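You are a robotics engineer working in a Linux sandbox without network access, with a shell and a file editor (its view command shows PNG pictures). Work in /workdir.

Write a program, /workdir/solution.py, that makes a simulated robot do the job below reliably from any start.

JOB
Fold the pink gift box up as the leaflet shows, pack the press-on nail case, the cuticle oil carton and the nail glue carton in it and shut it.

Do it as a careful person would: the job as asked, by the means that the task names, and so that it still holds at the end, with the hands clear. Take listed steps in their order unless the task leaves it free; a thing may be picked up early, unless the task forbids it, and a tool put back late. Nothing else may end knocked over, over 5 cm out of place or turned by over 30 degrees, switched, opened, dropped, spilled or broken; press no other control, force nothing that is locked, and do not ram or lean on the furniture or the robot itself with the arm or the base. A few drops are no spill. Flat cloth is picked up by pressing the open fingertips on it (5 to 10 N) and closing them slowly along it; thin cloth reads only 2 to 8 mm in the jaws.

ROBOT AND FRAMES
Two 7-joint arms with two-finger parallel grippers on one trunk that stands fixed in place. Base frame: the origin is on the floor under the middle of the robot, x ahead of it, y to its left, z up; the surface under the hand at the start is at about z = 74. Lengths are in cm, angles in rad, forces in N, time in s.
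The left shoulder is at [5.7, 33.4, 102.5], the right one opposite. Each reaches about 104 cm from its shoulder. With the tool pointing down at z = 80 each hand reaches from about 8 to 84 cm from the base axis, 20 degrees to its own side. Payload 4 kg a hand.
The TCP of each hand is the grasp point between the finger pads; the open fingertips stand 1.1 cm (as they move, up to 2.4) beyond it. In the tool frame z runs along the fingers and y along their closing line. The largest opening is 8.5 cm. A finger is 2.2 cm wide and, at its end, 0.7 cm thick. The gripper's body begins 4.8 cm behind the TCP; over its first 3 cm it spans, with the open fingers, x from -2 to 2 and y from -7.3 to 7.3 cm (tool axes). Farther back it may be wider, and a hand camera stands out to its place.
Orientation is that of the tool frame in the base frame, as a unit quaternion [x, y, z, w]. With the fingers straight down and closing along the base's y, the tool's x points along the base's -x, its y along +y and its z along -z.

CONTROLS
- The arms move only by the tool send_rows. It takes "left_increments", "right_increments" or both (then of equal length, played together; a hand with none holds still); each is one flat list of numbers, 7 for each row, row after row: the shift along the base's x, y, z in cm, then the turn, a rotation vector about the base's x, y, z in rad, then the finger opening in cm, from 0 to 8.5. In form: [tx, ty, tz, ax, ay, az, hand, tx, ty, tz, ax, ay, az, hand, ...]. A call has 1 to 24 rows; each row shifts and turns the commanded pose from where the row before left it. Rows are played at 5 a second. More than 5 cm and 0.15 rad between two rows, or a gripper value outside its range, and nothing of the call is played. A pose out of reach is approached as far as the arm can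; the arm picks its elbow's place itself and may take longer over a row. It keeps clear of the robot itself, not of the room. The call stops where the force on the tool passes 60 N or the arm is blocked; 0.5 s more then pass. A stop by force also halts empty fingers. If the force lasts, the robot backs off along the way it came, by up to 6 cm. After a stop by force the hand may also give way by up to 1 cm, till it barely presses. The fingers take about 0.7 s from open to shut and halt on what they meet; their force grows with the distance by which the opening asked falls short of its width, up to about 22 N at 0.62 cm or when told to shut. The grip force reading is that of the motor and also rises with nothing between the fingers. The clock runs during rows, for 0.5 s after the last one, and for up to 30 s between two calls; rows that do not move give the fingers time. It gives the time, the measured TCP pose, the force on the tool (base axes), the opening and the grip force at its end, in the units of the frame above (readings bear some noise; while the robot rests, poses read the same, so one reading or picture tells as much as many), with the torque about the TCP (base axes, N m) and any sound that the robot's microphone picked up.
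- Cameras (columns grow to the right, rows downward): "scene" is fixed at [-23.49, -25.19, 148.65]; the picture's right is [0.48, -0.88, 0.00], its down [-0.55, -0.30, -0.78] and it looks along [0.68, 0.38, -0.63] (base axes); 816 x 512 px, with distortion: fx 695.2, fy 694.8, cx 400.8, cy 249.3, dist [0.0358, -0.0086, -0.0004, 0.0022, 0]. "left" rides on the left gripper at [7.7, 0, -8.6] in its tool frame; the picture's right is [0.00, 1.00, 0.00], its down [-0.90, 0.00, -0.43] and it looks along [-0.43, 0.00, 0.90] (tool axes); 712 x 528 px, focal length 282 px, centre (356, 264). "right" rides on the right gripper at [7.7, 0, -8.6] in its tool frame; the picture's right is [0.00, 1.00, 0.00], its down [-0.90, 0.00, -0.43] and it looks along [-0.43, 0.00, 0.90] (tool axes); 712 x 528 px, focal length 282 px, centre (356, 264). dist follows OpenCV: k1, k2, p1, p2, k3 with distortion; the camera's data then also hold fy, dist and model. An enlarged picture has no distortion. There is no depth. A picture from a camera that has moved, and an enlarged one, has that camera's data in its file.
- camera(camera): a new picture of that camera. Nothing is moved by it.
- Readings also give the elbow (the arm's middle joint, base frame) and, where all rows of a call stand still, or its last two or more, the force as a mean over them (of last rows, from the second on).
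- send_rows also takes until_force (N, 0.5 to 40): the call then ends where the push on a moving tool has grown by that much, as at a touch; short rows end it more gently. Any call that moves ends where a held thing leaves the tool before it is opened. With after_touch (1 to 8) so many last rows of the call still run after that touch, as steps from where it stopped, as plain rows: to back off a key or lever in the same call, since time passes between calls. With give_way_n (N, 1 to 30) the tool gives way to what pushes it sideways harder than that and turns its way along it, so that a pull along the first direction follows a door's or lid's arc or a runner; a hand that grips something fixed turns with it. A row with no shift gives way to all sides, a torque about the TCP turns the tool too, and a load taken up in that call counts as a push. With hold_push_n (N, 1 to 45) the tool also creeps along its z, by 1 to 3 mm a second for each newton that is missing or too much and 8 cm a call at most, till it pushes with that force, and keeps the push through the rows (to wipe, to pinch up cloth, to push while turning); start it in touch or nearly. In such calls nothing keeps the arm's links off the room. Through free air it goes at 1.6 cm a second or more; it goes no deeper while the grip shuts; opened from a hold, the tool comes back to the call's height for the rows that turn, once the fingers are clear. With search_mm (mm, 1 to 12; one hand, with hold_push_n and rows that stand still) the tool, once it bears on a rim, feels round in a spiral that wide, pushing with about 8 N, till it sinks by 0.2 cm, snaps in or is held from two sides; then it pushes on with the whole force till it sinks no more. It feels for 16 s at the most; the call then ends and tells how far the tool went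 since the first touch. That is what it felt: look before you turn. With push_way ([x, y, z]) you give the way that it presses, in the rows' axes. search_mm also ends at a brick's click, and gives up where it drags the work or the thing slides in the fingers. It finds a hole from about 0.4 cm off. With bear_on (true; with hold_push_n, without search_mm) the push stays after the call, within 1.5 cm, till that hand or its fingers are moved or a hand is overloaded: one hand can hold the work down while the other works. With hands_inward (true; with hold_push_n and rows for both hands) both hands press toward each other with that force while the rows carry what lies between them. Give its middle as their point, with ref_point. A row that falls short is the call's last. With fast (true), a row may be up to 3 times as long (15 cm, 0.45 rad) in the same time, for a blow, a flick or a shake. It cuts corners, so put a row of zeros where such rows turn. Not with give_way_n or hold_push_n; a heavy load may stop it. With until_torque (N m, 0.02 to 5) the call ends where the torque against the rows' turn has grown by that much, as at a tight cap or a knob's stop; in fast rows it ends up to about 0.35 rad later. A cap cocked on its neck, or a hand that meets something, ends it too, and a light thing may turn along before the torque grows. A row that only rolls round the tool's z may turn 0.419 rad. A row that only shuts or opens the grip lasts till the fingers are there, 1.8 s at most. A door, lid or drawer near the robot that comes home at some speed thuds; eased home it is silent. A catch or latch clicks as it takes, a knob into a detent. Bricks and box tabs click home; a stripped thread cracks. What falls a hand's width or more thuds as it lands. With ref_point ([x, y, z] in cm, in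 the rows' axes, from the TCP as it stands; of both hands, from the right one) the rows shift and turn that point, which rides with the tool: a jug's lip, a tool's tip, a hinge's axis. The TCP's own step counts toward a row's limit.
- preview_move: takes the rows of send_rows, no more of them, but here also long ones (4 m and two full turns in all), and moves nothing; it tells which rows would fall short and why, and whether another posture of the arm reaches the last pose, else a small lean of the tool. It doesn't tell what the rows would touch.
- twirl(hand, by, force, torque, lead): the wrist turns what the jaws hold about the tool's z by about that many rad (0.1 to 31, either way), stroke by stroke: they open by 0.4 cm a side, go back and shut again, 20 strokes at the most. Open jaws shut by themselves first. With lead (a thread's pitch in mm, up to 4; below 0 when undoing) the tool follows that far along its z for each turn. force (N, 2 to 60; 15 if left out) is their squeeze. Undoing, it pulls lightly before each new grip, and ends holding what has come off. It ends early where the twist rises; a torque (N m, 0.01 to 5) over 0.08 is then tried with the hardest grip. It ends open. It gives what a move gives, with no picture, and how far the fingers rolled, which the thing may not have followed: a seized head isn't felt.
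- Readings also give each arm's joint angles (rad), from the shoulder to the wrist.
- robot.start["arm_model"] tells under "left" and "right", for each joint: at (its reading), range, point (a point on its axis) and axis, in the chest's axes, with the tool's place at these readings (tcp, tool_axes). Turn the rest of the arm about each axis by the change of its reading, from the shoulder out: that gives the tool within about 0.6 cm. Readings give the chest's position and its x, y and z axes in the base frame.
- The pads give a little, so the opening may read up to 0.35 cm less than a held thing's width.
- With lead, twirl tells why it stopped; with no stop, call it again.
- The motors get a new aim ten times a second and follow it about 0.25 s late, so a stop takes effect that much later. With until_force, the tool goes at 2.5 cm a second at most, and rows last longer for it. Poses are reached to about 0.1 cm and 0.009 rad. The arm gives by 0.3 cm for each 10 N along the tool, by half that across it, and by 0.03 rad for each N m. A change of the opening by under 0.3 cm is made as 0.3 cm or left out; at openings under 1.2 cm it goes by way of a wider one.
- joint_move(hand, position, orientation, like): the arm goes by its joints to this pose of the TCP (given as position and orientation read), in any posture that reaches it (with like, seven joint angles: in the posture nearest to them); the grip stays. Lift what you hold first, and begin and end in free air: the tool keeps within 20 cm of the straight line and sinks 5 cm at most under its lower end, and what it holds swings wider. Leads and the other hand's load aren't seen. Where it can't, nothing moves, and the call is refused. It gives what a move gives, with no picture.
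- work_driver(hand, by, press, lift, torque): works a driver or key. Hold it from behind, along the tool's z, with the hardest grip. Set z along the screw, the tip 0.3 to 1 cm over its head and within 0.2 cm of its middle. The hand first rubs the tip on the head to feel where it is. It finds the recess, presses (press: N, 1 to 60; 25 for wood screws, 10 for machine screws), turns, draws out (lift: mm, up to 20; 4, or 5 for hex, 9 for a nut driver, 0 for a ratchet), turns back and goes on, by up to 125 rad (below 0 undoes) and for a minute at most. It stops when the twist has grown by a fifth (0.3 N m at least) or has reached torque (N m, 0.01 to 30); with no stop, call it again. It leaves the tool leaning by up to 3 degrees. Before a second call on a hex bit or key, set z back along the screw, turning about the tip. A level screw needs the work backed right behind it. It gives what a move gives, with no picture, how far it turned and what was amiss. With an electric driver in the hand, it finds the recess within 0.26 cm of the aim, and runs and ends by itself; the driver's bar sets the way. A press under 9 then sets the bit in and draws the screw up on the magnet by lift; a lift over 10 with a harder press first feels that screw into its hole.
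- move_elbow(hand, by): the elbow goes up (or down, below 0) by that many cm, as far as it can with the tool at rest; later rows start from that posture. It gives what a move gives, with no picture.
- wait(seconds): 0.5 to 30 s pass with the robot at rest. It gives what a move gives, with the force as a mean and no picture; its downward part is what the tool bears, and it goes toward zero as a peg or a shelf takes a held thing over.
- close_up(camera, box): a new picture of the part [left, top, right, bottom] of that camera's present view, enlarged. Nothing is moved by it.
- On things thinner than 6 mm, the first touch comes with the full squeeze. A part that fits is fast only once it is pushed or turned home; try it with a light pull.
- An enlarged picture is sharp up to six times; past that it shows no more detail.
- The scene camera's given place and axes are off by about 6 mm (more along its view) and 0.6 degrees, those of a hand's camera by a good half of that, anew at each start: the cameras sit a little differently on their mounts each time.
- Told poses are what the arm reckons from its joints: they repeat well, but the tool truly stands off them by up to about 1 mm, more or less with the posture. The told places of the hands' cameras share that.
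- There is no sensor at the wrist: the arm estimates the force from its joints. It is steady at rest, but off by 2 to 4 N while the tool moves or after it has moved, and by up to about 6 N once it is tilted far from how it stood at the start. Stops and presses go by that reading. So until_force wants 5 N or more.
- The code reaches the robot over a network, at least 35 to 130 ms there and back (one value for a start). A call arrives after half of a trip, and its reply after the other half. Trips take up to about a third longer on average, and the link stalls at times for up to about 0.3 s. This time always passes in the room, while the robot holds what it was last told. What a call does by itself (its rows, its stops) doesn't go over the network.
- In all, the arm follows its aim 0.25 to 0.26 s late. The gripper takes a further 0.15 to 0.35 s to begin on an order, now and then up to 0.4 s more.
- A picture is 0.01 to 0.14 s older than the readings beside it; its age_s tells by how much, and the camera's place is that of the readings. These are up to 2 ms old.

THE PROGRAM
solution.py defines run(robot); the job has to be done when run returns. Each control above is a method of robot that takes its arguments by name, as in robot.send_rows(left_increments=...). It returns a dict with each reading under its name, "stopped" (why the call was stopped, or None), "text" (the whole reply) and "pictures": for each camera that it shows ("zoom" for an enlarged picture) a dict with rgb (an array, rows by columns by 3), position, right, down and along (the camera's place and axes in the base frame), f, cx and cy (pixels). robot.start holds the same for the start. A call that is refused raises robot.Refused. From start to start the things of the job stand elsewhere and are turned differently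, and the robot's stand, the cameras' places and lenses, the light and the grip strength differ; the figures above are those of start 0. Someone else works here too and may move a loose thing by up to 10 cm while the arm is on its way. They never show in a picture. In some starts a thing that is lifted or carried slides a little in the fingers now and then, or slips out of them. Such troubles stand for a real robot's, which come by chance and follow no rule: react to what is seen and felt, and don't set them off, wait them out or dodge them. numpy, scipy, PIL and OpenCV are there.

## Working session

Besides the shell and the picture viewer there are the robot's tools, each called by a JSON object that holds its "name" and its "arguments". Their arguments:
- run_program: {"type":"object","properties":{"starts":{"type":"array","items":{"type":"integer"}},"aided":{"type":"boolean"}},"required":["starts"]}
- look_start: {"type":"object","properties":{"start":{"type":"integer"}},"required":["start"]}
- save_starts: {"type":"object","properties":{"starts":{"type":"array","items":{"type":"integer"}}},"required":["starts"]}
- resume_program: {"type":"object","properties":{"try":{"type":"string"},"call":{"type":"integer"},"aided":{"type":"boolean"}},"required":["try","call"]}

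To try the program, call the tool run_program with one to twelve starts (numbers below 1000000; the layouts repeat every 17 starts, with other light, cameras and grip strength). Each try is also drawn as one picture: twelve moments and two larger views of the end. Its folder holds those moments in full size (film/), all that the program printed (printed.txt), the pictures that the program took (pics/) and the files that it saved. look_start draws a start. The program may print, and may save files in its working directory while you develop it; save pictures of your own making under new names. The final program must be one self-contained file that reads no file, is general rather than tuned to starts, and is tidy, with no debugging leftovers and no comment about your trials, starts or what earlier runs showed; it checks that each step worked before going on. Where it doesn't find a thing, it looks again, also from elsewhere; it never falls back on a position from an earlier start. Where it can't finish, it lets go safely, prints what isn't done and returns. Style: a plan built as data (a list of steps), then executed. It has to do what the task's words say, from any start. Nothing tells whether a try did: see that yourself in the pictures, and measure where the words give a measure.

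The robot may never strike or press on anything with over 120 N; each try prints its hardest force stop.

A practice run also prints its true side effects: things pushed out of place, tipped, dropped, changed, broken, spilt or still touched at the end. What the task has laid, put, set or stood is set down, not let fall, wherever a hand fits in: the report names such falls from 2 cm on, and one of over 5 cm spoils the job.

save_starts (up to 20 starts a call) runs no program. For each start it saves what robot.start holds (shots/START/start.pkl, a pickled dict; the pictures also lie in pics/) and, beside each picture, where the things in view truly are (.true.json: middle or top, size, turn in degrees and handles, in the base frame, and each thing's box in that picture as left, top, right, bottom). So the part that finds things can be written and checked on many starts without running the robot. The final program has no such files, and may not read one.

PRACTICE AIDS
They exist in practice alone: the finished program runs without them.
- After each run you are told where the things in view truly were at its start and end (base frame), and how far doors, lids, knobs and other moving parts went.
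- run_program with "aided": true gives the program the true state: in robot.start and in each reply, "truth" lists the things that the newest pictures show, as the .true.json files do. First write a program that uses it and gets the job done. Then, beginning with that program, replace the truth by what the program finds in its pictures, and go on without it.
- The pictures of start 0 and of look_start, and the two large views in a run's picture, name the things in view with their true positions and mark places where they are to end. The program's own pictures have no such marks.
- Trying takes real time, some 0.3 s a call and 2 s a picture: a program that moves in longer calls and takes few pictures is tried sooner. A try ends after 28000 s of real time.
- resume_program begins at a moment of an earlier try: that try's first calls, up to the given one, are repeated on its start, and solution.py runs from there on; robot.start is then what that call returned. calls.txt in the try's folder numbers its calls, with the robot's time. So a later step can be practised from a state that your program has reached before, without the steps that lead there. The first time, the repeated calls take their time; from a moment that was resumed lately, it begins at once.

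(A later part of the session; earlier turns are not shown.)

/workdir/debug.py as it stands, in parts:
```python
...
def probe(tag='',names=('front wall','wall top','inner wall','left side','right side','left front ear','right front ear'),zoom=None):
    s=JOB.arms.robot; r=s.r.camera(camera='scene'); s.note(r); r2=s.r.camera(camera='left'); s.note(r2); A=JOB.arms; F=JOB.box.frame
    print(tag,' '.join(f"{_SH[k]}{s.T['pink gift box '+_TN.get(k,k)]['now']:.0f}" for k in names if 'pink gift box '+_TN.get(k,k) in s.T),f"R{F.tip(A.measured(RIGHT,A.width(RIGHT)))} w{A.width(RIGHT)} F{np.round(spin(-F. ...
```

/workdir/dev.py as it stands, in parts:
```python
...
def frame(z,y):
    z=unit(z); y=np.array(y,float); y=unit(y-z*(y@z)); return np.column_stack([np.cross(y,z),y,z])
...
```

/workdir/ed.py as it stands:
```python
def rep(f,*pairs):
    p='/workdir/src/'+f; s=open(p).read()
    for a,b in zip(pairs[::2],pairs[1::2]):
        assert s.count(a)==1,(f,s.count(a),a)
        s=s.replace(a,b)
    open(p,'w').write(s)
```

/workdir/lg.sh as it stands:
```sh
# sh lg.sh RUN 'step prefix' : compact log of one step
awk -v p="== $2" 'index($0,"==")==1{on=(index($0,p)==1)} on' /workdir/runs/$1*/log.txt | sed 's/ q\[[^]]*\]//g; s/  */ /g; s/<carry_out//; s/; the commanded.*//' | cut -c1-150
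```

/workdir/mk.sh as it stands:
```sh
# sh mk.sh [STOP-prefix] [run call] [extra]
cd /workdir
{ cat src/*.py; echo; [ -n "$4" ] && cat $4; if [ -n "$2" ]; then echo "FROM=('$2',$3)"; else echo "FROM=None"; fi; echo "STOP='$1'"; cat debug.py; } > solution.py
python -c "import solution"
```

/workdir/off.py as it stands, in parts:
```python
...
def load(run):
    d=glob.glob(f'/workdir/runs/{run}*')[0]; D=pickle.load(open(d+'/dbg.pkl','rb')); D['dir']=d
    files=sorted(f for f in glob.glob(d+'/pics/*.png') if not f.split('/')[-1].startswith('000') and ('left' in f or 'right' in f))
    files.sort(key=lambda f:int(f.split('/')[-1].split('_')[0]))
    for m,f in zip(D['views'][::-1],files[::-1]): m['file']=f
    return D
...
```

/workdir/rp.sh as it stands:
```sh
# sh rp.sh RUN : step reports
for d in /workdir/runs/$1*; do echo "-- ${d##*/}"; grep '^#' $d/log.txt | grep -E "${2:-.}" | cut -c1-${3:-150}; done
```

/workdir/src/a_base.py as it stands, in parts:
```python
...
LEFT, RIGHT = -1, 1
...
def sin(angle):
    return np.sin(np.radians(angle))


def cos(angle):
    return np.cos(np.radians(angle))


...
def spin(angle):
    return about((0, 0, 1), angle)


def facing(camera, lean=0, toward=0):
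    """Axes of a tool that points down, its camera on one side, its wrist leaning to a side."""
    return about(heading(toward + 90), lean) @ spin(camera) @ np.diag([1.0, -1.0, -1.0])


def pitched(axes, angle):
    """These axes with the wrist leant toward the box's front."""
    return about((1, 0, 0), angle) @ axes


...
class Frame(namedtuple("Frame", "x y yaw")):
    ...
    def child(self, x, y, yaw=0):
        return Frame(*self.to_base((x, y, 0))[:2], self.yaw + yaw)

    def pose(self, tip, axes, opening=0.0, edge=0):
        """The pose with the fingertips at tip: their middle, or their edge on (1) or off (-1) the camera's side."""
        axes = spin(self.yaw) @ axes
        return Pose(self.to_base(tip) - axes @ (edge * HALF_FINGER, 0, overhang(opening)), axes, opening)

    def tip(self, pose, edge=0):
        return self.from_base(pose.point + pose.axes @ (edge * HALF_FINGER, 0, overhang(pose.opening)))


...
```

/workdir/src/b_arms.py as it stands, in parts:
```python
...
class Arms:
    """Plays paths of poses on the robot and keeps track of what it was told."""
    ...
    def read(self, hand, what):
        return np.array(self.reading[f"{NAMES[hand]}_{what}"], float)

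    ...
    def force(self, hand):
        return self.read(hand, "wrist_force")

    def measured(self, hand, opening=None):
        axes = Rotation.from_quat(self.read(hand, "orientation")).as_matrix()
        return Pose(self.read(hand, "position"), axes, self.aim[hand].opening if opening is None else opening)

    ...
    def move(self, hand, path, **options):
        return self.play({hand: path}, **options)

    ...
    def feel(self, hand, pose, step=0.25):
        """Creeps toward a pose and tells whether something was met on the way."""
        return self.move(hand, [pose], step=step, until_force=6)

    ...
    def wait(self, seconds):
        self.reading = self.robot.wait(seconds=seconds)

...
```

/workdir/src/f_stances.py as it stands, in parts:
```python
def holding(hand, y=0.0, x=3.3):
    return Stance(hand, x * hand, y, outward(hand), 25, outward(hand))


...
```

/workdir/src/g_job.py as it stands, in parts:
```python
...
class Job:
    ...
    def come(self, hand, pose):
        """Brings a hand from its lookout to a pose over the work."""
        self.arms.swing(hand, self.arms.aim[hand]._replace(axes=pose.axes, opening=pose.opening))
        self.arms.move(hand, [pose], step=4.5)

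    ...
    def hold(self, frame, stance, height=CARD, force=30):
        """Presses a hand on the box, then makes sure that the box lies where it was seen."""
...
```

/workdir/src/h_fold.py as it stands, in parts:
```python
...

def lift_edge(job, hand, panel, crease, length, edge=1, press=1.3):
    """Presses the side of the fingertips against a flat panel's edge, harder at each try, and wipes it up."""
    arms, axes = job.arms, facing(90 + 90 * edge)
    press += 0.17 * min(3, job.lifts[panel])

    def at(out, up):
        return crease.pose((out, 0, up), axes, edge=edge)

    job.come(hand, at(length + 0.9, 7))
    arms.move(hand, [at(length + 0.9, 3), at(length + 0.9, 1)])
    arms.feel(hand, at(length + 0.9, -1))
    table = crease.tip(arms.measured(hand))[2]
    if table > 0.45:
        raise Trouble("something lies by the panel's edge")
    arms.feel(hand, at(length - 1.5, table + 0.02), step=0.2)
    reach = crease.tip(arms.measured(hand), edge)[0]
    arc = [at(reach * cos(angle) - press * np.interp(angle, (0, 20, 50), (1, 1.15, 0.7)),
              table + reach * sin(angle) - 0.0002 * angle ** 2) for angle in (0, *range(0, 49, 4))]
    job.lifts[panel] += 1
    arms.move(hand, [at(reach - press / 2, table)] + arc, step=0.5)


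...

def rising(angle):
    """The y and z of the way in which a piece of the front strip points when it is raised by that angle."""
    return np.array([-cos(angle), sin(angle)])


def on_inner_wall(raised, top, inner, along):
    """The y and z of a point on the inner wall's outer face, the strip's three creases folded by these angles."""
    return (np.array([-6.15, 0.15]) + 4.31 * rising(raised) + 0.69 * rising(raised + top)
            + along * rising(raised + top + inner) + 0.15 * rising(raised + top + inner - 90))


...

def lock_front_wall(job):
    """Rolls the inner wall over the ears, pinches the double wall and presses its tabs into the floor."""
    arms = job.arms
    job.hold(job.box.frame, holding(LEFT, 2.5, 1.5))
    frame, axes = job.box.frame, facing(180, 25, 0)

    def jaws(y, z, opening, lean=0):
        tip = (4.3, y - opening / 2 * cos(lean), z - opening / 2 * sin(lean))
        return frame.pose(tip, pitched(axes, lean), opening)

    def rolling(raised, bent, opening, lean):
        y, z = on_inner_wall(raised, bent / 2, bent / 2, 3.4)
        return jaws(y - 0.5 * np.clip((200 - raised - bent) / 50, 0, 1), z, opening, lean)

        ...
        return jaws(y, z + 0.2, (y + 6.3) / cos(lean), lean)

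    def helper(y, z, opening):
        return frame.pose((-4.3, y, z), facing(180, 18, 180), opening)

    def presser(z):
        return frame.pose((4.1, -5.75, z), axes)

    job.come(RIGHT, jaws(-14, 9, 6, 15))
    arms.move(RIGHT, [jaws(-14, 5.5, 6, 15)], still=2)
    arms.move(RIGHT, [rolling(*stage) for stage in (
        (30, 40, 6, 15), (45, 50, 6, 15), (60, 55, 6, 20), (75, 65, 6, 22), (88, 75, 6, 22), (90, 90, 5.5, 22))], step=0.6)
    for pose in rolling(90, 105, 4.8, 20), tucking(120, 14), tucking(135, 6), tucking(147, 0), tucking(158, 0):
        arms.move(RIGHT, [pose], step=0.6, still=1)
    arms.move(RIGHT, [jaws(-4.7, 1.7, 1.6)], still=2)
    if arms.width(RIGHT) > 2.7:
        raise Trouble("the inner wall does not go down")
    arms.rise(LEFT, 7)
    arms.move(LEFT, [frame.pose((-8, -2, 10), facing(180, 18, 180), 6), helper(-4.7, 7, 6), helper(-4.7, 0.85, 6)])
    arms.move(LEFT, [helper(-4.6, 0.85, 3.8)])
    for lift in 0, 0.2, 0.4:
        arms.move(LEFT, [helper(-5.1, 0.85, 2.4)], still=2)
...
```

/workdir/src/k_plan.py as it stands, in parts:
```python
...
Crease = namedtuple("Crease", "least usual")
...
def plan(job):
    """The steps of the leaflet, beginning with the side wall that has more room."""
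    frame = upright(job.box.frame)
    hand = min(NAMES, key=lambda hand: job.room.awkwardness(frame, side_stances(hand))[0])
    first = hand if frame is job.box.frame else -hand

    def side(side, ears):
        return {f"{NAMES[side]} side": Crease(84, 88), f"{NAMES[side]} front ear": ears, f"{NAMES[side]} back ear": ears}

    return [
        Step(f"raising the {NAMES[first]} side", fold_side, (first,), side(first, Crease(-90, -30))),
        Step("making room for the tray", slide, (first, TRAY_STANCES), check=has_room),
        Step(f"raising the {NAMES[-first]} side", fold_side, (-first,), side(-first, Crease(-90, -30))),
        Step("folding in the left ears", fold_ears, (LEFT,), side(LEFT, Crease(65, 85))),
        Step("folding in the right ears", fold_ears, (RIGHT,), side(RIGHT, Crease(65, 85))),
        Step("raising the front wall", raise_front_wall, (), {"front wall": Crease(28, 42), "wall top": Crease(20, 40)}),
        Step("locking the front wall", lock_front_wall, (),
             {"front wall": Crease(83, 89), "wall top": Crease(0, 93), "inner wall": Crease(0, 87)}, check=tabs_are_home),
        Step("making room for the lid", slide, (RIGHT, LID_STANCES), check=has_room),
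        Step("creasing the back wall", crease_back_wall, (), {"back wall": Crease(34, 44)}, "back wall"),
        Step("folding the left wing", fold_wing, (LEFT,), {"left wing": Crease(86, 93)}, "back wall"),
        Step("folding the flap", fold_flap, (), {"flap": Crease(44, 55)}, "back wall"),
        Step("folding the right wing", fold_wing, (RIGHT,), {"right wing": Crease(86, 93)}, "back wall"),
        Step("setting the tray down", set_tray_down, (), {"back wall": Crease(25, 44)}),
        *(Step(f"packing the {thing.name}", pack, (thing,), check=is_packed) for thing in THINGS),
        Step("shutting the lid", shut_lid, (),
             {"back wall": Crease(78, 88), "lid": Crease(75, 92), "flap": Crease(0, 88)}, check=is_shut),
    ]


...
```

```bash
cd /workdir; sh rp.sh 058 'side|ears|wall' 170; sh lg.sh 058_start10 'raising the front' | head -48; sh lg.sh 058_start2 'raising the left' | head -24; grep -i "front wall turns\|wall top turns" runs/058*/*.txt | head
```

```text
-- 058_start10
#37 raising the left side: Ls=90/90 Lfe=-38/-38 Lbe=-38/-39 err[-0.08 -0.02]-0 @43,5,-71 g((2.4), 28) F(33, 18)
#77 raising the right side: Rs=89/89 Rfe=-36/-36 Rbe=-36/-36 err[-0.01  0.02]-0 @44,7,-85 g((3.0), 68) F(31, 58)
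#266 raising the front wall: Ls=88/91 Rs=87/90 fw=50/50 wt=13/14 err[-0.08 -0.04]0 @46,7,-84 g((1.2), 174) F(32, 216)
-- 058_start2
#57 raising the left side: Ls=89/89 Lfe=-37/-37 Lbe=-37/-38 err[ 0.01 -0.11]0 @42,17,-84 g((2.5), 48) F(32, 18)
#97 raising the right side: Rs=89/89 Rfe=-35/-34 Rbe=-35/-35 err[ 0.02 -0.12]0 @45,18,-84 g((3.0), 88) F(31, 78)
#290 raising the front wall: Ls=86/90 Rs=87/90 fw=50/50 wt=13/14 err[-0.01 -0.04]-0 @47,18,-84 g((1.1), 196) F(32, 268)
-- 058_start6
#37 raising the left side: Ls=90/90 Lfe=-39/-39 Lbe=-39/-40 err[-0.06 -0.07]0 @41,16,-94 g((2.5), 28) F(33, 18)
#77 raising the right side: Rs=89/89 Rfe=-37/-37 Rbe=-37/-38 err[-0.07 -0.09]0 @44,10,-84 g((3.0), 68) F(31, 68)
#227 raising the front wall: Ls=80/91 Rs=83/90 fw=53/53 wt=15/17 iw=2/0 err[-0.06 -0.1 ]-0 @46,10,-84 g((1.2), 146) F(33, 211)
#293 locking the front wall: Ls=90/91 Rs=90/90 Lfe=90/86 Rfe=90/85 fw=89/89 wt=92/90 iw=87/87 err[-0.05 -0.07]1 @46,10,-83 g((3.0), 286) F(33, 233) 282:click, click
-- 058_start8
#37 raising the right side: Rs=84/85 Rfe=-15/-15 Rbe=-15/-15 err[-0.15  0.01]-0 @53,23,-105 g((2.9), 28) F(33, 18)
#77 raising the left side: Ls=90/90 Lfe=-39/-39 Lbe=-39/-40 err[-0.14  0.09]0 @50,18,-84 g((3.2), 68) F(33, 58)
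#252 raising the front wall: Ls=72/91 Rs=68/85 Lfe=86/85 Lbe=82/88 fw=60/61 wt=9/8 err[-0.13  0.05]-0 @52,18,-84 g((1.2), 148) F(33, 214)
== raising the front wall
130 swing<come<hold l[-13.2 6.08 22.06] F[ 3. 1. -2.] w0.0/31.5 gap9.0 
131 come<hold<raise_front_wall l[-1.56 3.08 7.25] F[2. 1. 1.] w0.0/31.7 gap14.0 
132 hold<raise_front_wall l[-1.57 3.03 5.27] F[2. 0. 1.] w0.0/30.6 gap14.6 
133 feel<hold<raise_front_wall l[-1.52 3.1 0.74] F[ 0. -0. 1.] w0.0/29.1 gap9.0 stopped in row 14 (left hand): the force on the tool changed by as muc
134 shift<bear<hold l[-1.48 3.12 0.67] F[-4. -7. 31.] w0.0/28.5 gap9.0 
136 swing<come<lift_edge r[14.31 3.42 21.88] F[-1. 0. -2.] w0.0/30.8 gap9.0 
137 come<lift_edge<raise_front_wall r[ 0.86 -17.16 7.11] F[ 0. 2. -0.] w0.0/30.9 gap8.8 
138 lift_edge<raise_front_wall r[ 0.87 -17.17 1.04] F[-0. -1. -2.] w0.0/30.7 gap5.6 
139 feel<lift_edge<raise_front_wall r[ 0.87 -17.27 -0.01] F[-1. -2. -2.] w0.0/31.4 gap5.4 stopped in row 7 (right hand): the force on the tool changed
140 feel<lift_edge<raise_front_wall r[ 0.9 -16.39 0.01] F[-2. -1. -2.] w0.0/31.1 gap4.6 stopped in row 8 (right hand): the force on the tool changed b
141 lift_edge<raise_front_wall r[ 0.8 -13.65 5.62] F[-0. -1. -1.] w0.0/31.2 gap5.7 
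142 lift_edge<raise_front_wall r[ 0.75 -12.95 6.28] F[-1. -1. -1.] w0.0/31.6 gap5.2 
143 raise_front_wall r[ 0.73 -17.36 3.39] F[-2. 0. -1.] w0.0/31.3 gap6.8 
144 raise_front_wall r[ 0.8 -17.4 0.7] F[-0. -1. 0.] w0.0/30.9 gap5.7 
145 raise_front_wall r[ 0.77 -7.36 5.97] F[-1. -2. -1.] w0.0/31.5 gap4.3 
146 raise_front_wall r[ 0.79 -5.35 4.8 ] F[-0. 0. -1.] w0.0/31.4 gap1.3 
147 wait<raise_front_wall<run l[-1.47 3.32 0.68] F[-1. -3. 29.] w0.0/28.5 r[ 0.77 -5.4 4.77] F[-0. 0. -2.] w0.0/31.1 gap1.3 
148 raise_front_wall r[ 0.72 -15.18 5.8 ] F[-2. -0. -2.] w0.0/31.5 gap9.0 
149 shift<rise<retire r[ 0.74 -15.14 9.99] F[ 1. 1. -2.] w0.0/31.2 gap10.2 
150 retire<withdraw r[13.08 3.97 21.87] F[ 0. -1. -2.] w0.0/31.4 gap9.0 
151 station<retire<withdraw r[12.34 3.65 22.04] F[-1. -1. -1.] w0.0/30.7 gap9.0 
152 shift<rise<retire l[-1.58 3. 10.11] F[ 2. -1. -1.] w0.0/31.1 gap12.4 
153 retire<withdraw l[-14.41 6.27 22.13] F[ 2. 0. -1.] w0.0/31.2 gap9.0 
154 station<retire<withdraw l[-14.57 6.22 21.98] F[2. 0. 0.] w0.0/31.0 gap9.0 
157 swing<come<hold l[-14.43 6.05 22.04] F[ 2. -0. -1.] w0.0/30.9 gap9.0 
158 come<hold<raise_front_wall l[-1.5 2.99 7.16] F[ 3. -0. -0.] w0.0/31.6 gap12.7 
159 hold<raise_front_wall l[-1.48 3.04 5.24] F[ 1. -0. 1.] w0.0/31.5 gap13.3 
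160 feel<hold<raise_front_wall l[-1.51 3.08 0.75] F[-0. 0. 2.] w0.0/28.9 gap9.0 stopped in row 14 (left hand): the force on the tool changed by as muc
161 shift<bear<hold l[-1.48 3.08 0.69] F[-5. -5. 30.] w0.0/29.1 gap9.0 
163 swing<come<lift_edge r[13.05 3.38 21.86] F[-0. -0. -1.] w0.0/31.7 gap9.0 
164 come<lift_edge<raise_front_wall r[ 0.82 -17.29 7.05] F[-2. 1. -1.] w0.0/31.2 gap8.7 
165 lift_edge<raise_front_wall r[ 0.84 -17.29 0.99] F[-1. 0. -1.] w0.0/31.3 gap5.6 
166 feel<lift_edge<raise_front_wall r[ 0.85 -17.37 -0.02] F[-2. 1. 0.] w0.0/30.8 gap5.4 stopped in row 7 (right hand): the force on the tool changed b
167 feel<lift_edge<raise_front_wall r[ 0.84 -16.38 -0.02] F[-3. 0. -1.] w0.0/30.9 gap4.6 stopped in row 8 (right hand): the force on the tool changed 
168 lift_edge<raise_front_wall r[ 0.77 -13.37 5.76] F[-1. -1. -1.] w0.0/31.5 gap5.4 
169 lift_edge<raise_front_wall r[ 0.78 -12.79 6.34] F[-0. -1. -1.] w0.0/31.0 gap5.0 
170 raise_front_wall r[ 0.75 -17.36 3.53] F[ 1. 0. -0.] w0.0/30.8 gap6.8 
171 raise_front_wall r[ 0.82 -17.29 0.8 ] F[-1. -1. 0.] w0.0/31.0 gap5.6 
172 raise_front_wall r[ 0.78 -7.29 6.06] F[ 0. -3. -2.] w0.0/31.7 gap4.2 
173 raise_front_wall r[ 0.75 -5.34 4.86] F[-0. 0. -0.] w0.0/30.9 gap1.3 
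174 wait<raise_front_wall<run l[-1.38 3.36 0.69] F[-2. -2. 29.] w0.0/28.7 r[ 0.77 -5.29 4.89] F[-0. -0. -0.] w0.0/30.8 gap1.2 
175 raise_front_wall r[ 0.78 -15.09 5.85] F[-1. -1. -2.] w0.0/31.0 gap8.8 
176 shift<rise<retire r[ 0.79 -15.15 10.03] F[-2. -2. -2.] w0.0/31.6 gap10.1 
177 retire<withdraw r[13.11 3.99 21.97] F[-1. -1. -1.] w0.0/31.2 gap9.0 
178 station<retire<withdraw r[12.3 3.68 21.97] F[-2. -2. -0.] w0.0/31.1 gap9.0 
179 shift<rise<retire l[-1.52 3.07 10.06] F[ 2. 1. -1.] w0.0/30.8 gap12.3 
180 retire<withdraw l[-14.46 6.23 22.07] F[ 3. -0. -1.] w0.0/31.6 gap9.0 
== raising the left side
14 swing<come<hold r[13.75 3.76 22.01] F[ 0. 0. -0.] w0.0/33.4 gap9.0 
15 come<hold<fold_side r[2.98 0.06 7.31] F[-1. -0. -1.] w0.0/33.8 gap13.7 
16 hold<fold_side r[ 2.96 -0.04 5.3 ] F[-0. -0. -0.] w0.0/33.9 gap9.0 
17 feel<hold<fold_side r[ 2.96 -0. 0.42] F[0. 0. 1.] w0.0/33.5 gap9.0 stopped in row 15 (right hand): the force on the tool changed by as much as was 
18 shift<bear<hold r[2.87 0.07 0.3 ] F[ 7. -8. 30.] w0.0/33.5 gap9.0 
20 swing<come<lift_edge l[-13.7 6.35 21.89] F[ 2. 0. -0.] w0.0/24.8 gap9.0 
21 come<lift_edge<fold_up l[-14.36 -0.01 7.07] F[2. 1. 2.] w0.0/24.9 gap8.2 
22 lift_edge<fold_up<fold_side l[-14.29 -0.02 1.1 ] F[-0. -1. 0.] w0.0/24.4 gap4.9 
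23 feel<lift_edge<fold_up l[-14.37 0.03 0.01] F[0. 1. 1.] w0.0/24.7 gap4.6 stopped in row 7 (left hand): the force on the tool changed by as much as w
24 feel<lift_edge<fold_up l[-13.58 -0.07 0.03] F[-1. 1. -1.] w0.0/24.7 gap3.8 stopped in row 7 (left hand): the force on the tool changed by as much a
25 lift_edge<fold_up<fold_side l[-13.41 0.05 0.03] F[ 1. -1. -0.] w0.0/24.6 gap3.5 stopped in row 6 (right hand): the force on the tool passed its lim
26 shift<rise<retire l[-13.37 0.01 10. ] F[1. 1. 0.] w0.0/24.3 gap9.1 
27 retire<withdraw l[-13.76 6.12 21.82] F[ 1. -2. -1.] w0.0/24.4 gap9.0 
28 station<retire<withdraw l[-12.97 6.1 22.01] F[-2. 0. -0.] w0.0/24.7 gap9.0 
29 shift<rise<retire r[ 3.13 0.15 11.5 ] F[-0. -0. -2.] w0.0/0.1 gap12.5 
30 retire<withdraw r[13.92 3.64 23.62] F[ 0. -1. -1.] w0.0/0.0 gap9.0 
31 station<retire<withdraw r[13.95 3.56 21.98] F[ 0. -1. -1.] w0.0/0.0 gap9.0 
34 swing<come<hold r[13.55 3.22 22. ] F[-1. -0. -0.] w0.0/0.0 gap9.0 
35 come<hold<fold_side r[ 2.98 -0.03 7.28] F[ 0. 0. -1.] w0.0/0.1 gap13.8 
36 hold<fold_side r[3.04 0.02 5.28] F[-0. -0. -0.] w0.0/0.1 gap9.0 
37 feel<hold<fold_side r[2.97 0.12 0.47] F[-0. -1. 1.] w0.0/0.0 gap9.0 stopped in row 15 (right hand): the force on the tool changed by as much as was
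38 shift<bear<hold r[2.96 0.22 0.24] F[ 8. -6. 30.] w0.08/2.5 gap9.0 
40 swing<come<lift_edge l[-13.96 5.83 21.77] F[1. 0. 0.] w0.0/24.6 gap9.0 
```

```bash
cd /workdir; cat > st.py <<'EOF'
import sys,pickle,glob
SH={'left side':'Ls','right side':'Rs','left front ear':'Lfe','right front ear':'Rfe','front wall':'fw','wall top':'wt','inner wall':'iw','back wall':'bw','lid':'lid','lid flap':'flap','left lid wing':'Lw','right lid wing':'Rw'}
for d in sorted(glob.glob('runs/'+sys.argv[1]+'*')):
    D=pickle.load(open(d+'/dbg.pkl','rb')); print('--',d)
    for v in D['views']:
        if v['step'].startswith(sys.argv[2]) and v['by']=='<listcomp>' or v['step'].startswith(sys.argv[2]) and v['by']=='recognise':
            if v['hand']==1: print(v['n'],' '.join(f"{s}{v['truth']['pink gift box '+k]['now']:.0f}" for k,s in SH.items() if 'pink gift box '+k in v['truth'] and (len(sys.argv)<4 or s in sys.argv[3].split())))
EOF
python st.py 058 'raising the front' 'Ls Rs Lfe Rfe fw wt iw'; sh lg.sh 058_start6 'locking' | grep -v "swing\|hold\|retire\|come" | cut -c1-120
```

```text
-- runs/058_start10
156 Ls90 Rs90 Lfe85 Rfe85 fw0 wt-0 iw0
183 Ls90 Rs90 Lfe85 Rfe85 fw0 wt-0 iw-0
210 Ls90 Rs89 Lfe85 Rfe85 fw0 wt-0 iw-0
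238 Ls90 Rs89 Lfe85 Rfe85 fw0 wt2 iw-1
266 Ls88 Rs87 Lfe85 Rfe85 fw50 wt13 iw1
-- runs/058_start2
178 Ls90 Rs89 Lfe84 Rfe85 fw0 wt0 iw0
206 Ls90 Rs89 Lfe84 Rfe85 fw0 wt-0 iw-0
234 Ls90 Rs89 Lfe84 Rfe85 fw1 wt-0 iw-1
262 Ls90 Rs89 Lfe84 Rfe85 fw1 wt0 iw-1
290 Ls86 Rs87 Lfe84 Rfe85 fw50 wt13 iw1
-- runs/058_start6
156 Ls91 Rs90 Lfe84 Rfe85 fw0 wt-0 iw-0
183 Ls87 Rs87 Lfe85 Rfe85 fw50 wt14 iw1
205 Ls86 Rs86 Lfe84 Rfe85 fw52 wt15 iw1
227 Ls80 Rs83 Lfe84 Rfe85 fw53 wt15 iw2
-- runs/058_start8
158 Ls91 Rs85 Lfe84 Rfe85 fw0 wt-0 iw0
186 Ls86 Rs83 Lfe84 Rfe85 fw50 wt10 iw1
208 Ls72 Rs73 Lfe84 Rfe86 fw55 wt10 iw0
230 Ls72 Rs68 Lfe84 Rfe86 fw59 wt9 iw-1
252 Ls72 Rs68 Lfe86 Rfe86 fw60 wt9 iw-1
== locking the front wall
237 lock_front_wall r[ 4.25 -16.94 4.73] F[0. 1. 1.] w5.95/0.0 gap11.4 
238 lock_front_wall r[ 4.01 -5.28 4.56] F[-2. -5. 11.] w6.05/1.3 gap5.4 
239 lock_front_wall r[ 4.13 -4.92 3.78] F[-1. -7. 9.] w5.35/3.0 gap5.3 
240 lock_front_wall r[ 4.17 -5.11 3.28] F[-1. -7. 7.] w4.39/7.6 gap5.5 
241 lock_front_wall r[ 4.2 -5.05 3.07] F[-0. -8. 12.] w4.32/15.6 gap5.5 
242 lock_front_wall r[ 4.22 -5.04 2.93] F[-1. -5. 15.] w4.32/14.9 gap5.2 
243 lock_front_wall r[ 4.22 -5.05 2.91] F[-0. -3. 20.] w4.32/14.9 gap5.2 
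244 lock_front_wall r[ 4.23 -5.33 2.8 ] F[ 1. -2. 19.] w4.37/15.8 gap5.4 
245 feel<let_go<withdraw r[ 4.18 -5.23 1.2 ] F[-0. 1. 0.] w4.68/14.4 gap5.1 stopped in row 5 (right hand): the force on 
246 shift<let_go<withdraw r[ 4.4 -5.3 1.57] F[0. 1. 4.] w6.29/1.3 gap5.1 
264 lock_front_wall r[ 4.28 -16.81 4.73] F[-0. 1. 1.] w5.95/0.1 gap11.2 
265 lock_front_wall r[ 4.27 -4.95 4.12] F[ 3. -1. 2.] w5.47/0.2 gap5.4 
266 lock_front_wall r[ 4.26 -4.52 3.4 ] F[-0. -1. 3.] w4.8/0.6 gap5.2 
267 lock_front_wall r[ 4.29 -4.48 3.13] F[ 1. -1. 6.] w3.91/2.8 gap5.3 
268 lock_front_wall r[ 4.28 -4.72 2.82] F[ 0. -2. 7.] w3.24/2.0 gap5.6 
269 lock_front_wall r[ 4.21 -4.95 2.39] F[-1. -1. 6.] w2.76/3.1 gap4.9 
270 lock_front_wall r[ 4.21 -5.18 2.07] F[-2. 1. 6.] w2.21/2.7 gap5.1 
271 lock_front_wall r[ 4.23 -5.25 2.01] F[-1. 4. 6.] w2.09/15.0 gap5.3 
272 shift<rise<lock_front_wall l[-1.41 2.45 6.98] F[ 1. -0. -0.] w0.0/29.8 gap3.1 
273 lock_front_wall l[-4.27 -4.78 0.86] F[1. 1. 1.] w6.07/0.1 gap3.2 
274 lock_front_wall l[-4.23 -4.68 0.81] F[ 1. -1. 1.] w3.84/0.2 gap3.2 
275 lock_front_wall l[-4.29 -5.12 0.84] F[ 1. -0. -1.] w2.52/4.1 gap3.2 
276 lock_front_wall<run l[-4.27 -5.85 0.91] F[0. 0. 4.] w0.91/36.7 r[ 4.2 -5.84 1.98] F[-2. 0. 6.] w0.91/31.8 gap3.2 
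277 lock_front_wall r[ 4.26 -5.84 1.69] F[-2. 2. 0.] w3.0/0.1 gap3.1 
278 lock_front_wall r[ 4.32 -5.91 7.06] F[-1. 0. 1.] w3.0/0.1 gap5.8 
279 lock_front_wall r[ 4.1 -5.79 5.99] F[-0. -1. 2.] w0.0/27.5 gap5.0 
280 feel<lock_front_wall r[ 4.07 -5.8 5.22] F[-2. 1. 3.] w0.0/27.9 gap4.4 stopped in row 6 (right hand): the force on th
281 shift<lock_front_wall l[-4.31 -5.86 0.9 ] F[-0. -1. -1.] w1.2/0.0 gap4.4 
282 shift<lock_front_wall r[ 4.05 -5.59 5.01] F[ 2. -3. 24.] w0.0/26.6 gap4.3 ['heard: click, click']
283 shift<lock_front_wall l[-4.33 -5.87 0.91] F[-0. 1. -1.] w0.96/36.4 gap4.2 
284 wait<lock_front_wall<run l[-4.37 -5.89 0.92] F[-1. 2. -1.] w0.91/36.5 r[ 4.02 -5.6 4.99] F[ 2. -3. 24.] w0.0/27.0 ga
285 lock_front_wall l[-4.36 -4.77 0.89] F[ 1. -0. -0.] w5.95/0.0 gap4.5 
#293 locking the front wall: Ls=90/91 Rs=90/90 Lfe=90/86 Rfe=90/85 fw=89/89 wt=92/90 iw=87/87 err[-0.05 -0.07]1 @46,10,-
```

```bash
cd /workdir; grep '^#' runs/058_start10/log.txt | cut -c1-40; cat > exp.py <<'EOF'
def raise_front_wall(job):
    arms=job.arms; job.hold(job.box.frame, holding(LEFT, 3, 1.5))
    crease=job.box.frame.child(0.8, -6.15, -90); length=9.07
    first=True
    for lean,press in (0,0.3),(0,0.6),(4,0.3),(-4,0.3):
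        axes=facing(180,lean,0)
        def at(out,up): return crease.pose((out,0,up),axes,edge=1)
        if first: job.come(RIGHT, at(length+0.9,7)); first=False
        arms.move(RIGHT,[at(length+0.9,3),at(length+0.9,1)]); arms.feel(RIGHT,at(length+0.9,-1))
        table=crease.tip(arms.measured(RIGHT),1)[2]
        arms.feel(RIGHT,at(length-1.5,table+0.02),step=0.2)
        reach=crease.tip(arms.measured(RIGHT),1)[0]
        print('lean',lean,'press',press,'table %.2f reach %.2f'%(table,reach))
        for up in 0,0.15,0.3,0.5,0.9:
            arms.move(RIGHT,[at(reach-press,table+up)],still=2); probe('  up%.2f L%s'%(up,np.round(spin(-job.box.frame.yaw)@arms.force(LEFT))),('front wall','wall top','inner wall'))
        arms.move(RIGHT,[at(length+0.9,1)])
    raise SystemExit
EOF
sh mk.sh '' 058_start10 129 exp.py
```

```text
#13 survey: err[-0.05  0.01]0 @43,5,-71 
#37 raising the left side: Ls=90/90 Lfe=
#53 making room for the tr: err[-0.08 -0
#77 raising the right side: Rs=89/89 Rfe
#103 folding in the left ea: Lfe=85/85 L
#129 folding in the right e: Rfe=85/84 R
#266 raising the front wall: Ls=88/91 Rs
```

{"name": "resume_program", "arguments": {"try": "058_start10", "call": 129, "aided": true}}

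```text
start 10: the program ran to its end; ended at 387 s after 84 calls; force stops 0; side effects: nail box is still touched; picture: runs/059_start10/film.png
truly, at the start (base frame, cm): pink gift box middle [42.5, 5.5, 74.1], turned -71.0 degrees; press-on nail case middle [37.1, -17.9, 75.6], turned -4.0 degrees; pink gift box inside top [42.6, 5.6, 74.3], turned -71.0 degrees; cuticle oil carton middle [45.1, -18.5, 75.8], turned -94.0 degrees; nail glue carton middle [51.9, -19.0, 75.6], turned -94.0 degrees; pink gift box left lid wing middle [55.0, 19.6, 74.1], turned to 0.0 degrees (shut 90.0, open 0.0); pink gift box left back ear middle [46.9, 17.9, 74.1], turned to 0.0 degrees (shut 90.0, open 0.0); pink gift box lid middle [57.7, 10.7, 74.1], turned to -0.0 degrees (shut 90.0, open 0.0); pink gift box back wall middle [50.3, 8.2, 74.1], turned to -0.0 degrees (shut 90.0, open 0.0); order board middle [44.3, -18.4, 74.4], turned -94.0 degrees; pink gift box left side middle [39.1, 15.3, 74.1], turned to 0.0 degrees (shut 90.0, open 0.0); pink gift box lid flap middle [64.7, 13.1, 74.1], turned to 0.0 degrees (shut 90.0, open 0.0); pink gift box right lid wing middle [61.0, 2.0, 74.1], turned to 0.0 degrees (shut 90.0, open 0.0); pink gift box right back ear middle [53.6, -1.5, 74.1], turned to 0.0 degrees (shut 90.0, open 0.0); pink gift box left front ear middle [31.1, 12.5, 74.1], turned to -0.0 degrees (shut 90.0, open 0.0); pink gift box right side middle [45.8, -4.3, 74.1], turned to 0.0 degrees (shut 90.0, open 0.0)
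truly, at the end (base frame, cm): pink gift box middle [44.8, 7.2, 74.1], turned -84.0 degrees; press-on nail case middle [37.1, -17.9, 75.6], turned -4.0 degrees; pink gift box inside top [45.0, 7.2, 74.3], turned -84.0 degrees; cuticle oil carton middle [45.1, -18.5, 75.8], turned -94.0 degrees; nail glue carton middle [51.9, -19.0, 75.6], turned -94.0 degrees; pink gift box left back ear middle [50.3, 13.5, 76.3], turned to 83.9 degrees (shut 90.0, open 0.0); pink gift box inner wall middle [31.6, 5.8, 74.3], turned to 1.3 degrees (shut 90.0, open 0.0); pink gift box back wall middle [53.1, 8.0, 74.1], turned to 0.2 degrees (shut 90.0, open 0.0); pink gift box left side middle [44.0, 15.3, 76.3], turned to 90.4 degrees (shut 90.0, open 0.0); pink gift box wall top middle [34.1, 6.1, 74.2], turned to 1.2 degrees (shut 90.0, open 0.0); pink gift box right back ear middle [51.5, 2.1, 76.3], turned to 83.8 degrees (shut 90.0, open 0.0); pink gift box front wall middle [36.5, 6.3, 74.2], turned to 0.3 degrees (shut 90.0, open 0.0); pink gift box left front ear middle [38.2, 12.0, 76.3], turned to 85.1 degrees (shut 90.0, open 0.0); pink gift box right side middle [45.7, -0.9, 76.3], turned to 89.5 degrees (shut 90.0, open 0.0); pink gift box right front ear middle [39.4, 1.1, 76.3], turned to 85.1 degrees (shut 90.0, open 0.0); pink gift box lid middle [60.9, 8.8, 74.2], turned to -0.1 degrees (shut 90.0, open 0.0)
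truly, parts that move: pink gift box left lid wing turns from 90 (shut) to 0 (open) degrees: 0 at the start, 0 to 0 on the way, -0 at the end; pink gift box left back ear turns from 90 (shut) to 0 (open) degrees: 0 at the start, -73.8 to 146.7 on the way, 83.9 at the end; pink gift box lid turns from 90 (shut) to 0 (open) degrees: -0 at the start, -0.1 to -0 on the way, -0.1 at the end; pink gift box back wall turns from 90 (shut) to 0 (open) degrees: -0 at the start, -0 to 0.2 on the way, 0.2 at the end; pink gift box left side turns from 90 (shut) to 0 (open) degrees: 0 at the start, 0 to 159.3 on the way, 90.4 at the end; pink gift box lid flap turns from 90 (shut) to 0 (open) degrees: 0 at the start, 0 to 0 on the way, -0 at the end; pink gift box right lid wing turns from 90 (shut) to 0 (open) degrees: 0 at the start, 0 to 0 on the way, -0 at the end; pink gift box right back ear turns from 90 (shut) to 0 (open) degrees: 0 at the start, -71 to 146.7 on the way, 83.8 at the end
lean 0 press 0.3 table -0.03 reach 9.17
  up0.00 L[ 1. -4. 29.] fw-0 wt-0 iw-0 R[  0.75 -16.35  -0.02] w0.0 F[-1. -4.  0.]
  up0.15 L[ 1. -4. 29.] fw0 wt-0 iw-0 R[  0.79 -16.33   0.08] w0.0 F[-1. -4. -2.]
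  up0.30 L[ 1. -4. 29.] fw2 wt0 iw-0 R[  0.79 -16.31   0.25] w0.0 F[-1. -4. -2.]
  up0.50 L[ 0. -3. 28.] fw2 wt1 iw0 R[  0.81 -16.28   0.42] w0.0 F[-0. -3. -2.]
  up0.90 L[ 0. -3. 28.] fw4 wt2 iw1 R[  0.82 -16.26   0.83] w0.0 F[-0. -3. -3.]
lean 0 press 0.6 table -0.00 reach 9.06
  up0.00 L[ 0. -3. 30.] fw0 wt1 iw1 R[  0.84 -16.25  -0.01] w0.0 F[-1. -8.  2.]
  up0.15 L[ 0. -3. 30.] fw0 wt1 iw1 R[  0.86 -16.21   0.  ] w0.0 F[-1. -8. -0.]
  up0.30 L[ 1. -2. 30.] fw1 wt1 iw1 R[  0.89 -16.19   0.15] w0.0 F[-1. -8.  0.]
  up0.50 L[ 1. -2. 30.] fw3 wt1 iw1 R[  0.89 -16.13   0.35] w0.0 F[-0. -8.  1.]
  up0.90 L[ 1. -2. 30.] fw5 wt2 iw2 R[  0.88 -16.09   0.84] w0.0 F[-1. -7.  1.]
lean 4 press 0.3 table 0.15 reach 8.87
  up0.00 L[ 1. -2. 30.] fw0 wt1 iw1 R[  0.77 -16.1    0.09] w0.0 F[-0. -4. -1.]
  up0.15 L[ 1. -2. 29.] fw1 wt1 iw1 R[  0.76 -16.09   0.15] w0.0 F[-1. -3. -1.]
  up0.30 L[ 1. -2. 29.] fw2 wt1 iw1 R[  0.8  -16.09   0.31] w0.0 F[-1. -4. -0.]
  up0.50 L[ 1. -1. 29.] fw3 wt1 iw1 R[  0.8  -16.06   0.48] w0.0 F[-1. -3. -1.]
  up0.90 L[ 1. -1. 29.] fw4 wt2 iw2 R[  0.81 -16.03   0.84] w0.0 F[-1. -2.  0.]
lean -4 press 0.3 table -0.03 reach 8.88
  up0.00 L[ 2. -1. 29.] fw0 wt1 iw1 R[  0.77 -16.09   0.05] w0.0 F[-2. -3. -1.]
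  up0.15 L[ 2. -1. 29.] fw1 wt1 iw1 R[  0.77 -16.08   0.12] w0.0 F[-1. -4. -1.]
  up0.30 L[ 2. -1. 29.] fw2 wt1 iw1 R[  0.8  -16.07   0.29] w0.0 F[-2. -3. -1.]
  up0.50 L[ 2. -1. 29.] fw3 wt1 iw1 R[  0.8  -16.05   0.46] w0.0 F[-2. -4. -2.]
  up0.90 L[ 2. -1. 29.] fw5 wt2 iw2 R[  0.8  -16.01   0.88] w0.0 F[-2. -3. -1.]
#173 raising the front wall: Ls=90/91 Rs=90/90 Lfe=85/85 Rfe=85/84 Lbe=84/85 Rbe=84/88 err[0.12 0.34]1 @44,7,-85 g((3.7), 167) F(31, 134)
calls 173 t 387 real 75
```

```bash
cd /workdir; cat > exp.py <<'EOF'
def raise_front_wall(job):
    arms=job.arms; job.hold(job.box.frame, holding(LEFT, -8.3, 4.5))
    crease=job.box.frame.child(0.8, -10.46, -90); length=4.76
    first=True
    for press,step,angles in (0.6,3,(12,)),(0.6,0.1,(12,)),(0.4,0.1,(8,16,24,32,40,48)):
        axes=facing(180)
        def at(out,up): return crease.pose((out,0,up),axes,edge=1)
        if first: job.come(RIGHT, at(length+0.9,7)); first=False
        arms.move(RIGHT,[at(length+0.9,3),at(length+0.9,1)]); arms.feel(RIGHT,at(length+0.9,-1))
        table=crease.tip(arms.measured(RIGHT),1)[2]
        arms.feel(RIGHT,at(length-1.5,table+0.02),step=0.2)
        reach=crease.tip(arms.measured(RIGHT),1)[0]
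        print('press',press,'step',step,'table %.2f reach %.2f'%(table,reach))
        def arc(angle): return at(reach * cos(angle) - press * np.interp(angle, (0, 20, 50), (1, 1.15, 0.7)), table + reach * sin(angle) - 0.0002 * angle ** 2)
        last=0
        for a in angles:
            arms.move(RIGHT,([at(reach-press/2,table),arc(0)] if last==0 else [])+[arc(b) for b in range(last,a+1,4)],step=step); last=a
            probe('  a%d'%a,('front wall','wall top','inner wall'))
        if a<20: arms.move(RIGHT,[at(length+0.9,1)])
    def at2(angle,radius=3.3):
        axes = facing(180, np.interp(angle, (50, 110), (0, 15)), 0)
        return crease.pose((radius * cos(angle) + 0.15 * sin(angle), 0, 0.15 + radius * sin(angle) - 0.15 * cos(angle)),axes, edge=1)
    for a in 90,100,110:
        arms.move(RIGHT,[at2(a)],step=0.4); probe('  f%d'%a,('front wall','wall top','inner wall','left front ear'))
    arms.wait(2); arms.move(RIGHT,[at2(90),at2(60),at(6,6)]); arms.wait(2); probe('rest')
    raise SystemExit
EOF
sh mk.sh '' 058_start10 129 exp.py
```

```text
(no output)
```

{"name": "resume_program", "arguments": {"try": "058_start10", "call": 129, "aided": true}}

```text
start 10: the program ran to its end; ended at 385 s after 57 calls; force stops 0; side effects: nail box front is still touched; nail box left front ear is still touched; picture: runs/060_start10/film.png
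truly, at the start (base frame, cm): pink gift box middle [42.5, 5.5, 74.1], turned -71.0 degrees; press-on nail case middle [37.1, -17.9, 75.6], turned -4.0 degrees; pink gift box inside top [42.6, 5.6, 74.3], turned -71.0 degrees; cuticle oil carton middle [45.1, -18.5, 75.8], turned -94.0 degrees; nail glue carton middle [51.9, -19.0, 75.6], turned -94.0 degrees; pink gift box left lid wing middle [55.0, 19.6, 74.1], turned to 0.0 degrees (shut 90.0, open 0.0); pink gift box left back ear middle [46.9, 17.9, 74.1], turned to 0.0 degrees (shut 90.0, open 0.0); pink gift box lid middle [57.7, 10.7, 74.1], turned to -0.0 degrees (shut 90.0, open 0.0); pink gift box back wall middle [50.3, 8.2, 74.1], turned to -0.0 degrees (shut 90.0, open 0.0); order board middle [44.3, -18.4, 74.4], turned -94.0 degrees; pink gift box left side middle [39.1, 15.3, 74.1], turned to 0.0 degrees (shut 90.0, open 0.0); pink gift box lid flap middle [64.7, 13.1, 74.1], turned to 0.0 degrees (shut 90.0, open 0.0); pink gift box right lid wing middle [61.0, 2.0, 74.1], turned to 0.0 degrees (shut 90.0, open 0.0); pink gift box right back ear middle [53.6, -1.5, 74.1], turned to 0.0 degrees (shut 90.0, open 0.0); pink gift box left front ear middle [31.1, 12.5, 74.1], turned to -0.0 degrees (shut 90.0, open 0.0); pink gift box right side middle [45.8, -4.3, 74.1], turned to 0.0 degrees (shut 90.0, open 0.0)
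truly, at the end (base frame, cm): pink gift box middle [45.0, 7.9, 74.2], turned -80.0 degrees; press-on nail case middle [37.1, -17.9, 75.6], turned -4.0 degrees; pink gift box inside top [45.2, 7.9, 74.3], turned -80.0 degrees; cuticle oil carton middle [45.1, -18.5, 75.8], turned -94.0 degrees; nail glue carton middle [51.9, -19.0, 75.6], turned -94.0 degrees; pink gift box left front ear middle [38.2, 12.2, 76.3], turned to 87.4 degrees (shut 90.0, open 0.0); pink gift box front wall middle [36.8, 6.5, 74.1], turned to 0.1 degrees (shut 90.0, open 0.0); pink gift box wall top middle [34.4, 6.0, 74.1], turned to 0.6 degrees (shut 90.0, open 0.0); pink gift box inner wall middle [31.9, 5.6, 74.2], turned to -0.4 degrees (shut 90.0, open 0.0); pink gift box left side middle [43.6, 15.9, 76.3], turned to 90.9 degrees (shut 90.0, open 0.0); pink gift box right front ear middle [40.0, 1.4, 76.3], turned to 85.1 degrees (shut 90.0, open 0.0); pink gift box left back ear middle [50.0, 14.5, 76.3], turned to 83.9 degrees (shut 90.0, open 0.0); pink gift box right side middle [46.4, -0.2, 76.3], turned to 89.5 degrees (shut 90.0, open 0.0); pink gift box back wall middle [53.2, 9.3, 74.2], turned to -0.2 degrees (shut 90.0, open 0.0); pink gift box right back ear middle [52.0, 3.2, 76.4], turned to 83.8 degrees (shut 90.0, open 0.0); pink gift box left lid wing middle [59.6, 19.8, 74.2], turned to -0.0 degrees (shut 90.0, open 0.0)
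truly, parts that move: pink gift box left lid wing turns from 90 (shut) to 0 (open) degrees: 0 at the start, 0 to 0 on the way, -0 at the end; pink gift box left back ear turns from 90 (shut) to 0 (open) degrees: 0 at the start, 0 to 84 on the way, 83.9 at the end; pink gift box lid turns from 90 (shut) to 0 (open) degrees: -0 at the start, -0 to -0 on the way, -0 at the end; pink gift box back wall turns from 90 (shut) to 0 (open) degrees: -0 at the start, -0.2 to -0 on the way, -0.2 at the end; pink gift box left side turns from 90 (shut) to 0 (open) degrees: 0 at the start, 0 to 90.9 on the way, 90.9 at the end; pink gift box lid flap turns from 90 (shut) to 0 (open) degrees: 0 at the start, 0 to 0 on the way, 0 at the end; pink gift box right lid wing turns from 90 (shut) to 0 (open) degrees: 0 at the start, 0 to 0 on the way, -0 at the end; pink gift box right back ear turns from 90 (shut) to 0 (open) degrees: 0 at the start, 0 to 83.8 on the way, 83.8 at the end
press 0.6 step 3 table -0.03 reach 4.86
  a12 fw0 wt6 iw5 R[  0.9  -16.17   0.81] w0.0 F[ 1. -8. -2.]
press 0.6 step 0.1 table -0.01 reach 4.62
  a12 fw0 wt7 iw6 R[  0.91 -15.91   0.84] w0.0 F[ 1. -7. -1.]
press 0.4 step 0.1 table -0.01 reach 4.43
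  a8 fw0 wt4 iw3 R[  0.8  -15.87   0.44] w0.0 F[-1. -6. -2.]
  a16 fw0 wt8 iw7 R[  0.84 -15.75   1.05] w0.0 F[ 1. -5. -2.]
  a24 fw0 wt11 iw10 R[  0.88 -15.55   1.51] w0.0 F[-0. -6. -2.]
  a32 fw0 wt14 iw13 R[  0.9  -15.34   1.96] w0.0 F[ 1. -6. -2.]
  a40 fw0 wt1 iw-0 R[  0.87 -14.54   2.48] w0.0 F[-2. -1. -2.]
  a48 fw0 wt1 iw-0 R[  0.76 -14.17   2.74] w0.0 F[-3. -1.  0.]
  f90 fw0 wt1 iw-0 Lfe87 R[  0.82 -11.62   3.32] w0.0 F[-1. -1. -1.]
  f100 fw0 wt1 iw-0 Lfe87 R[  0.89 -11.11   3.14] w0.0 F[-1. -0. -0.]
  f110 fw0 wt1 iw-0 Lfe87 R[  0.74 -10.48   2.97] w0.0 F[-0.  1. -1.]
rest fw0 wt1 iw-0 Ls91 Rs90 Lfe87 Rfe85 R[  0.77 -17.47   6.  ] w0.0 F[-2. -0. -0.]
#162 raising the front wall: Ls=91/91 Rs=90/90 Lfe=87/85 Rfe=85/84 Lbe=84/85 Rbe=84/88 err[-0.57  0.61]5 @44,7,-85 g((0.3), 150) F(31, 162)
calls 162 t 385 real 56
```

```bash
cd /workdir; python - <<'EOF'
from ed import rep
s=open('src/h_fold.py').read()
a=s.index('def rising'); b=s.index('def lock_front_wall')
s=s[:a]+'''def on_inner_wall(raised, bent, along):
    """The y and z of a point on the inner wall's outer face, the front wall raised and the inner wall bent from it."""
    def way(angle):
        return np.array([-cos(angle), sin(angle)])

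    return (np.array([-6.15, 0.15]) + 4.31 * way(raised) + 0.69 * way(raised + bent / 2)
            + along * way(raised + bent) + 0.15 * way(raised + bent - 90))


def raise_front_wall(job):
    """Lifts the front strip by its edge, bends it along the wall's top and stands the wall up."""
    job.hold(job.box.frame, holding(LEFT, 3, 1))

    def at(y, z, lean=20):
        return job.box.frame.pose((0.8, y, z), pitched(facing(90), lean), edge=1)

    if job.box.angles.get("front wall", 0) < 12:
        lift_edge(job, RIGHT, "front wall", job.box.frame.child(0.8, -11.15, -90), 4.07)
    else:
        job.come(RIGHT, at(-16.5, 9, 0))
        job.arms.move(RIGHT, [at(-16.5, 1, 0), at(-13.3, 1.5, 0)])
    job.arms.move(RIGHT, [at(-12.5, 3.0, 0), at(-12, 3.25, 0), at(-11.2, 3.5, 0)], step=0.4)
    job.arms.move(RIGHT, [at(*on_inner_wall(raised, 70, 2.6)) for raised in (15, 30, 45, 60, 75, 87)], step=0.6)
    job.arms.wait(2)
    job.arms.move(RIGHT, [at(*on_inner_wall(70, 65, 2.6)), at(*on_inner_wall(45, 50, 2.6)), at(-14, 8)])


'''+s[b:]
a=s.index('    def rolling('); b=s.index('    def helper(')
s=s[:a]+'''    def rolling(raised, bent, lean):
        y, z = on_inner_wall(raised, bent, 3.4)
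        return jaws(y - 0.5 * np.clip((200 - raised - bent) / 50, 0, 1), z, 4.0, lean)

    def tucking(bent, lean):
        y, z = on_inner_wall(90, bent, 3.3)
        return jaws(y, z + 0.2, (y + 6.0) / cos(lean), lean)

'''+s[b:]
a=s.index('    job.come(RIGHT, jaws(-14, 9'); b=s.index('        arms.move(RIGHT, [pose], step=0.6, still=1)')
s=s[:a]+'''    job.come(RIGHT, jaws(-14, 9, 4.0, 15))
    arms.move(RIGHT, [jaws(-14, 5.5, 4.0, 15)], still=2)
    arms.move(RIGHT, [rolling(*stage) for stage in (
        (30, 40, 15), (45, 50, 15), (60, 55, 20), (75, 65, 25), (88, 75, 30), (92, 90, 30))], step=0.6)
    for pose in tucking(105, 24), tucking(120, 14), tucking(135, 6), tucking(147, 0), tucking(158, 0):
'''+s[b:]
open('src/h_fold.py','w').write(s)
rep('h_fold.py','''length, edge=1, press=1.3):''','length, edge=1):','    press += 0.17 * min(3, job.lifts[panel])\n','    press = min(1.8, 1.3 + 0.17 * job.lifts[panel])\n',
'[at(reach - press / 2, table)] + arc, step=0.5)','[at(reach - press / 2, table)] + arc)')
rep('k_plan.py','"wall top": Crease(20, 40)','"wall top": Crease(8, 32)')
EOF
cat > exp.py <<'EOF'
_move=Arms.move
def move(self,hand,path,**o):
    if hand==RIGHT and o.get('step')==0.6:
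        for i,p in enumerate(path):
            _move(self,hand,[p],**o)
            if i>=3 or len(path)==1: probe('roll',('front wall','wall top','inner wall','left side','right side'))
    else: return _move(self,hand,path,**o)
Arms.move=move
EOF
sh mk.sh 'making room for the lid' 056_start6 153 exp.py
```

```text
(no output)
```

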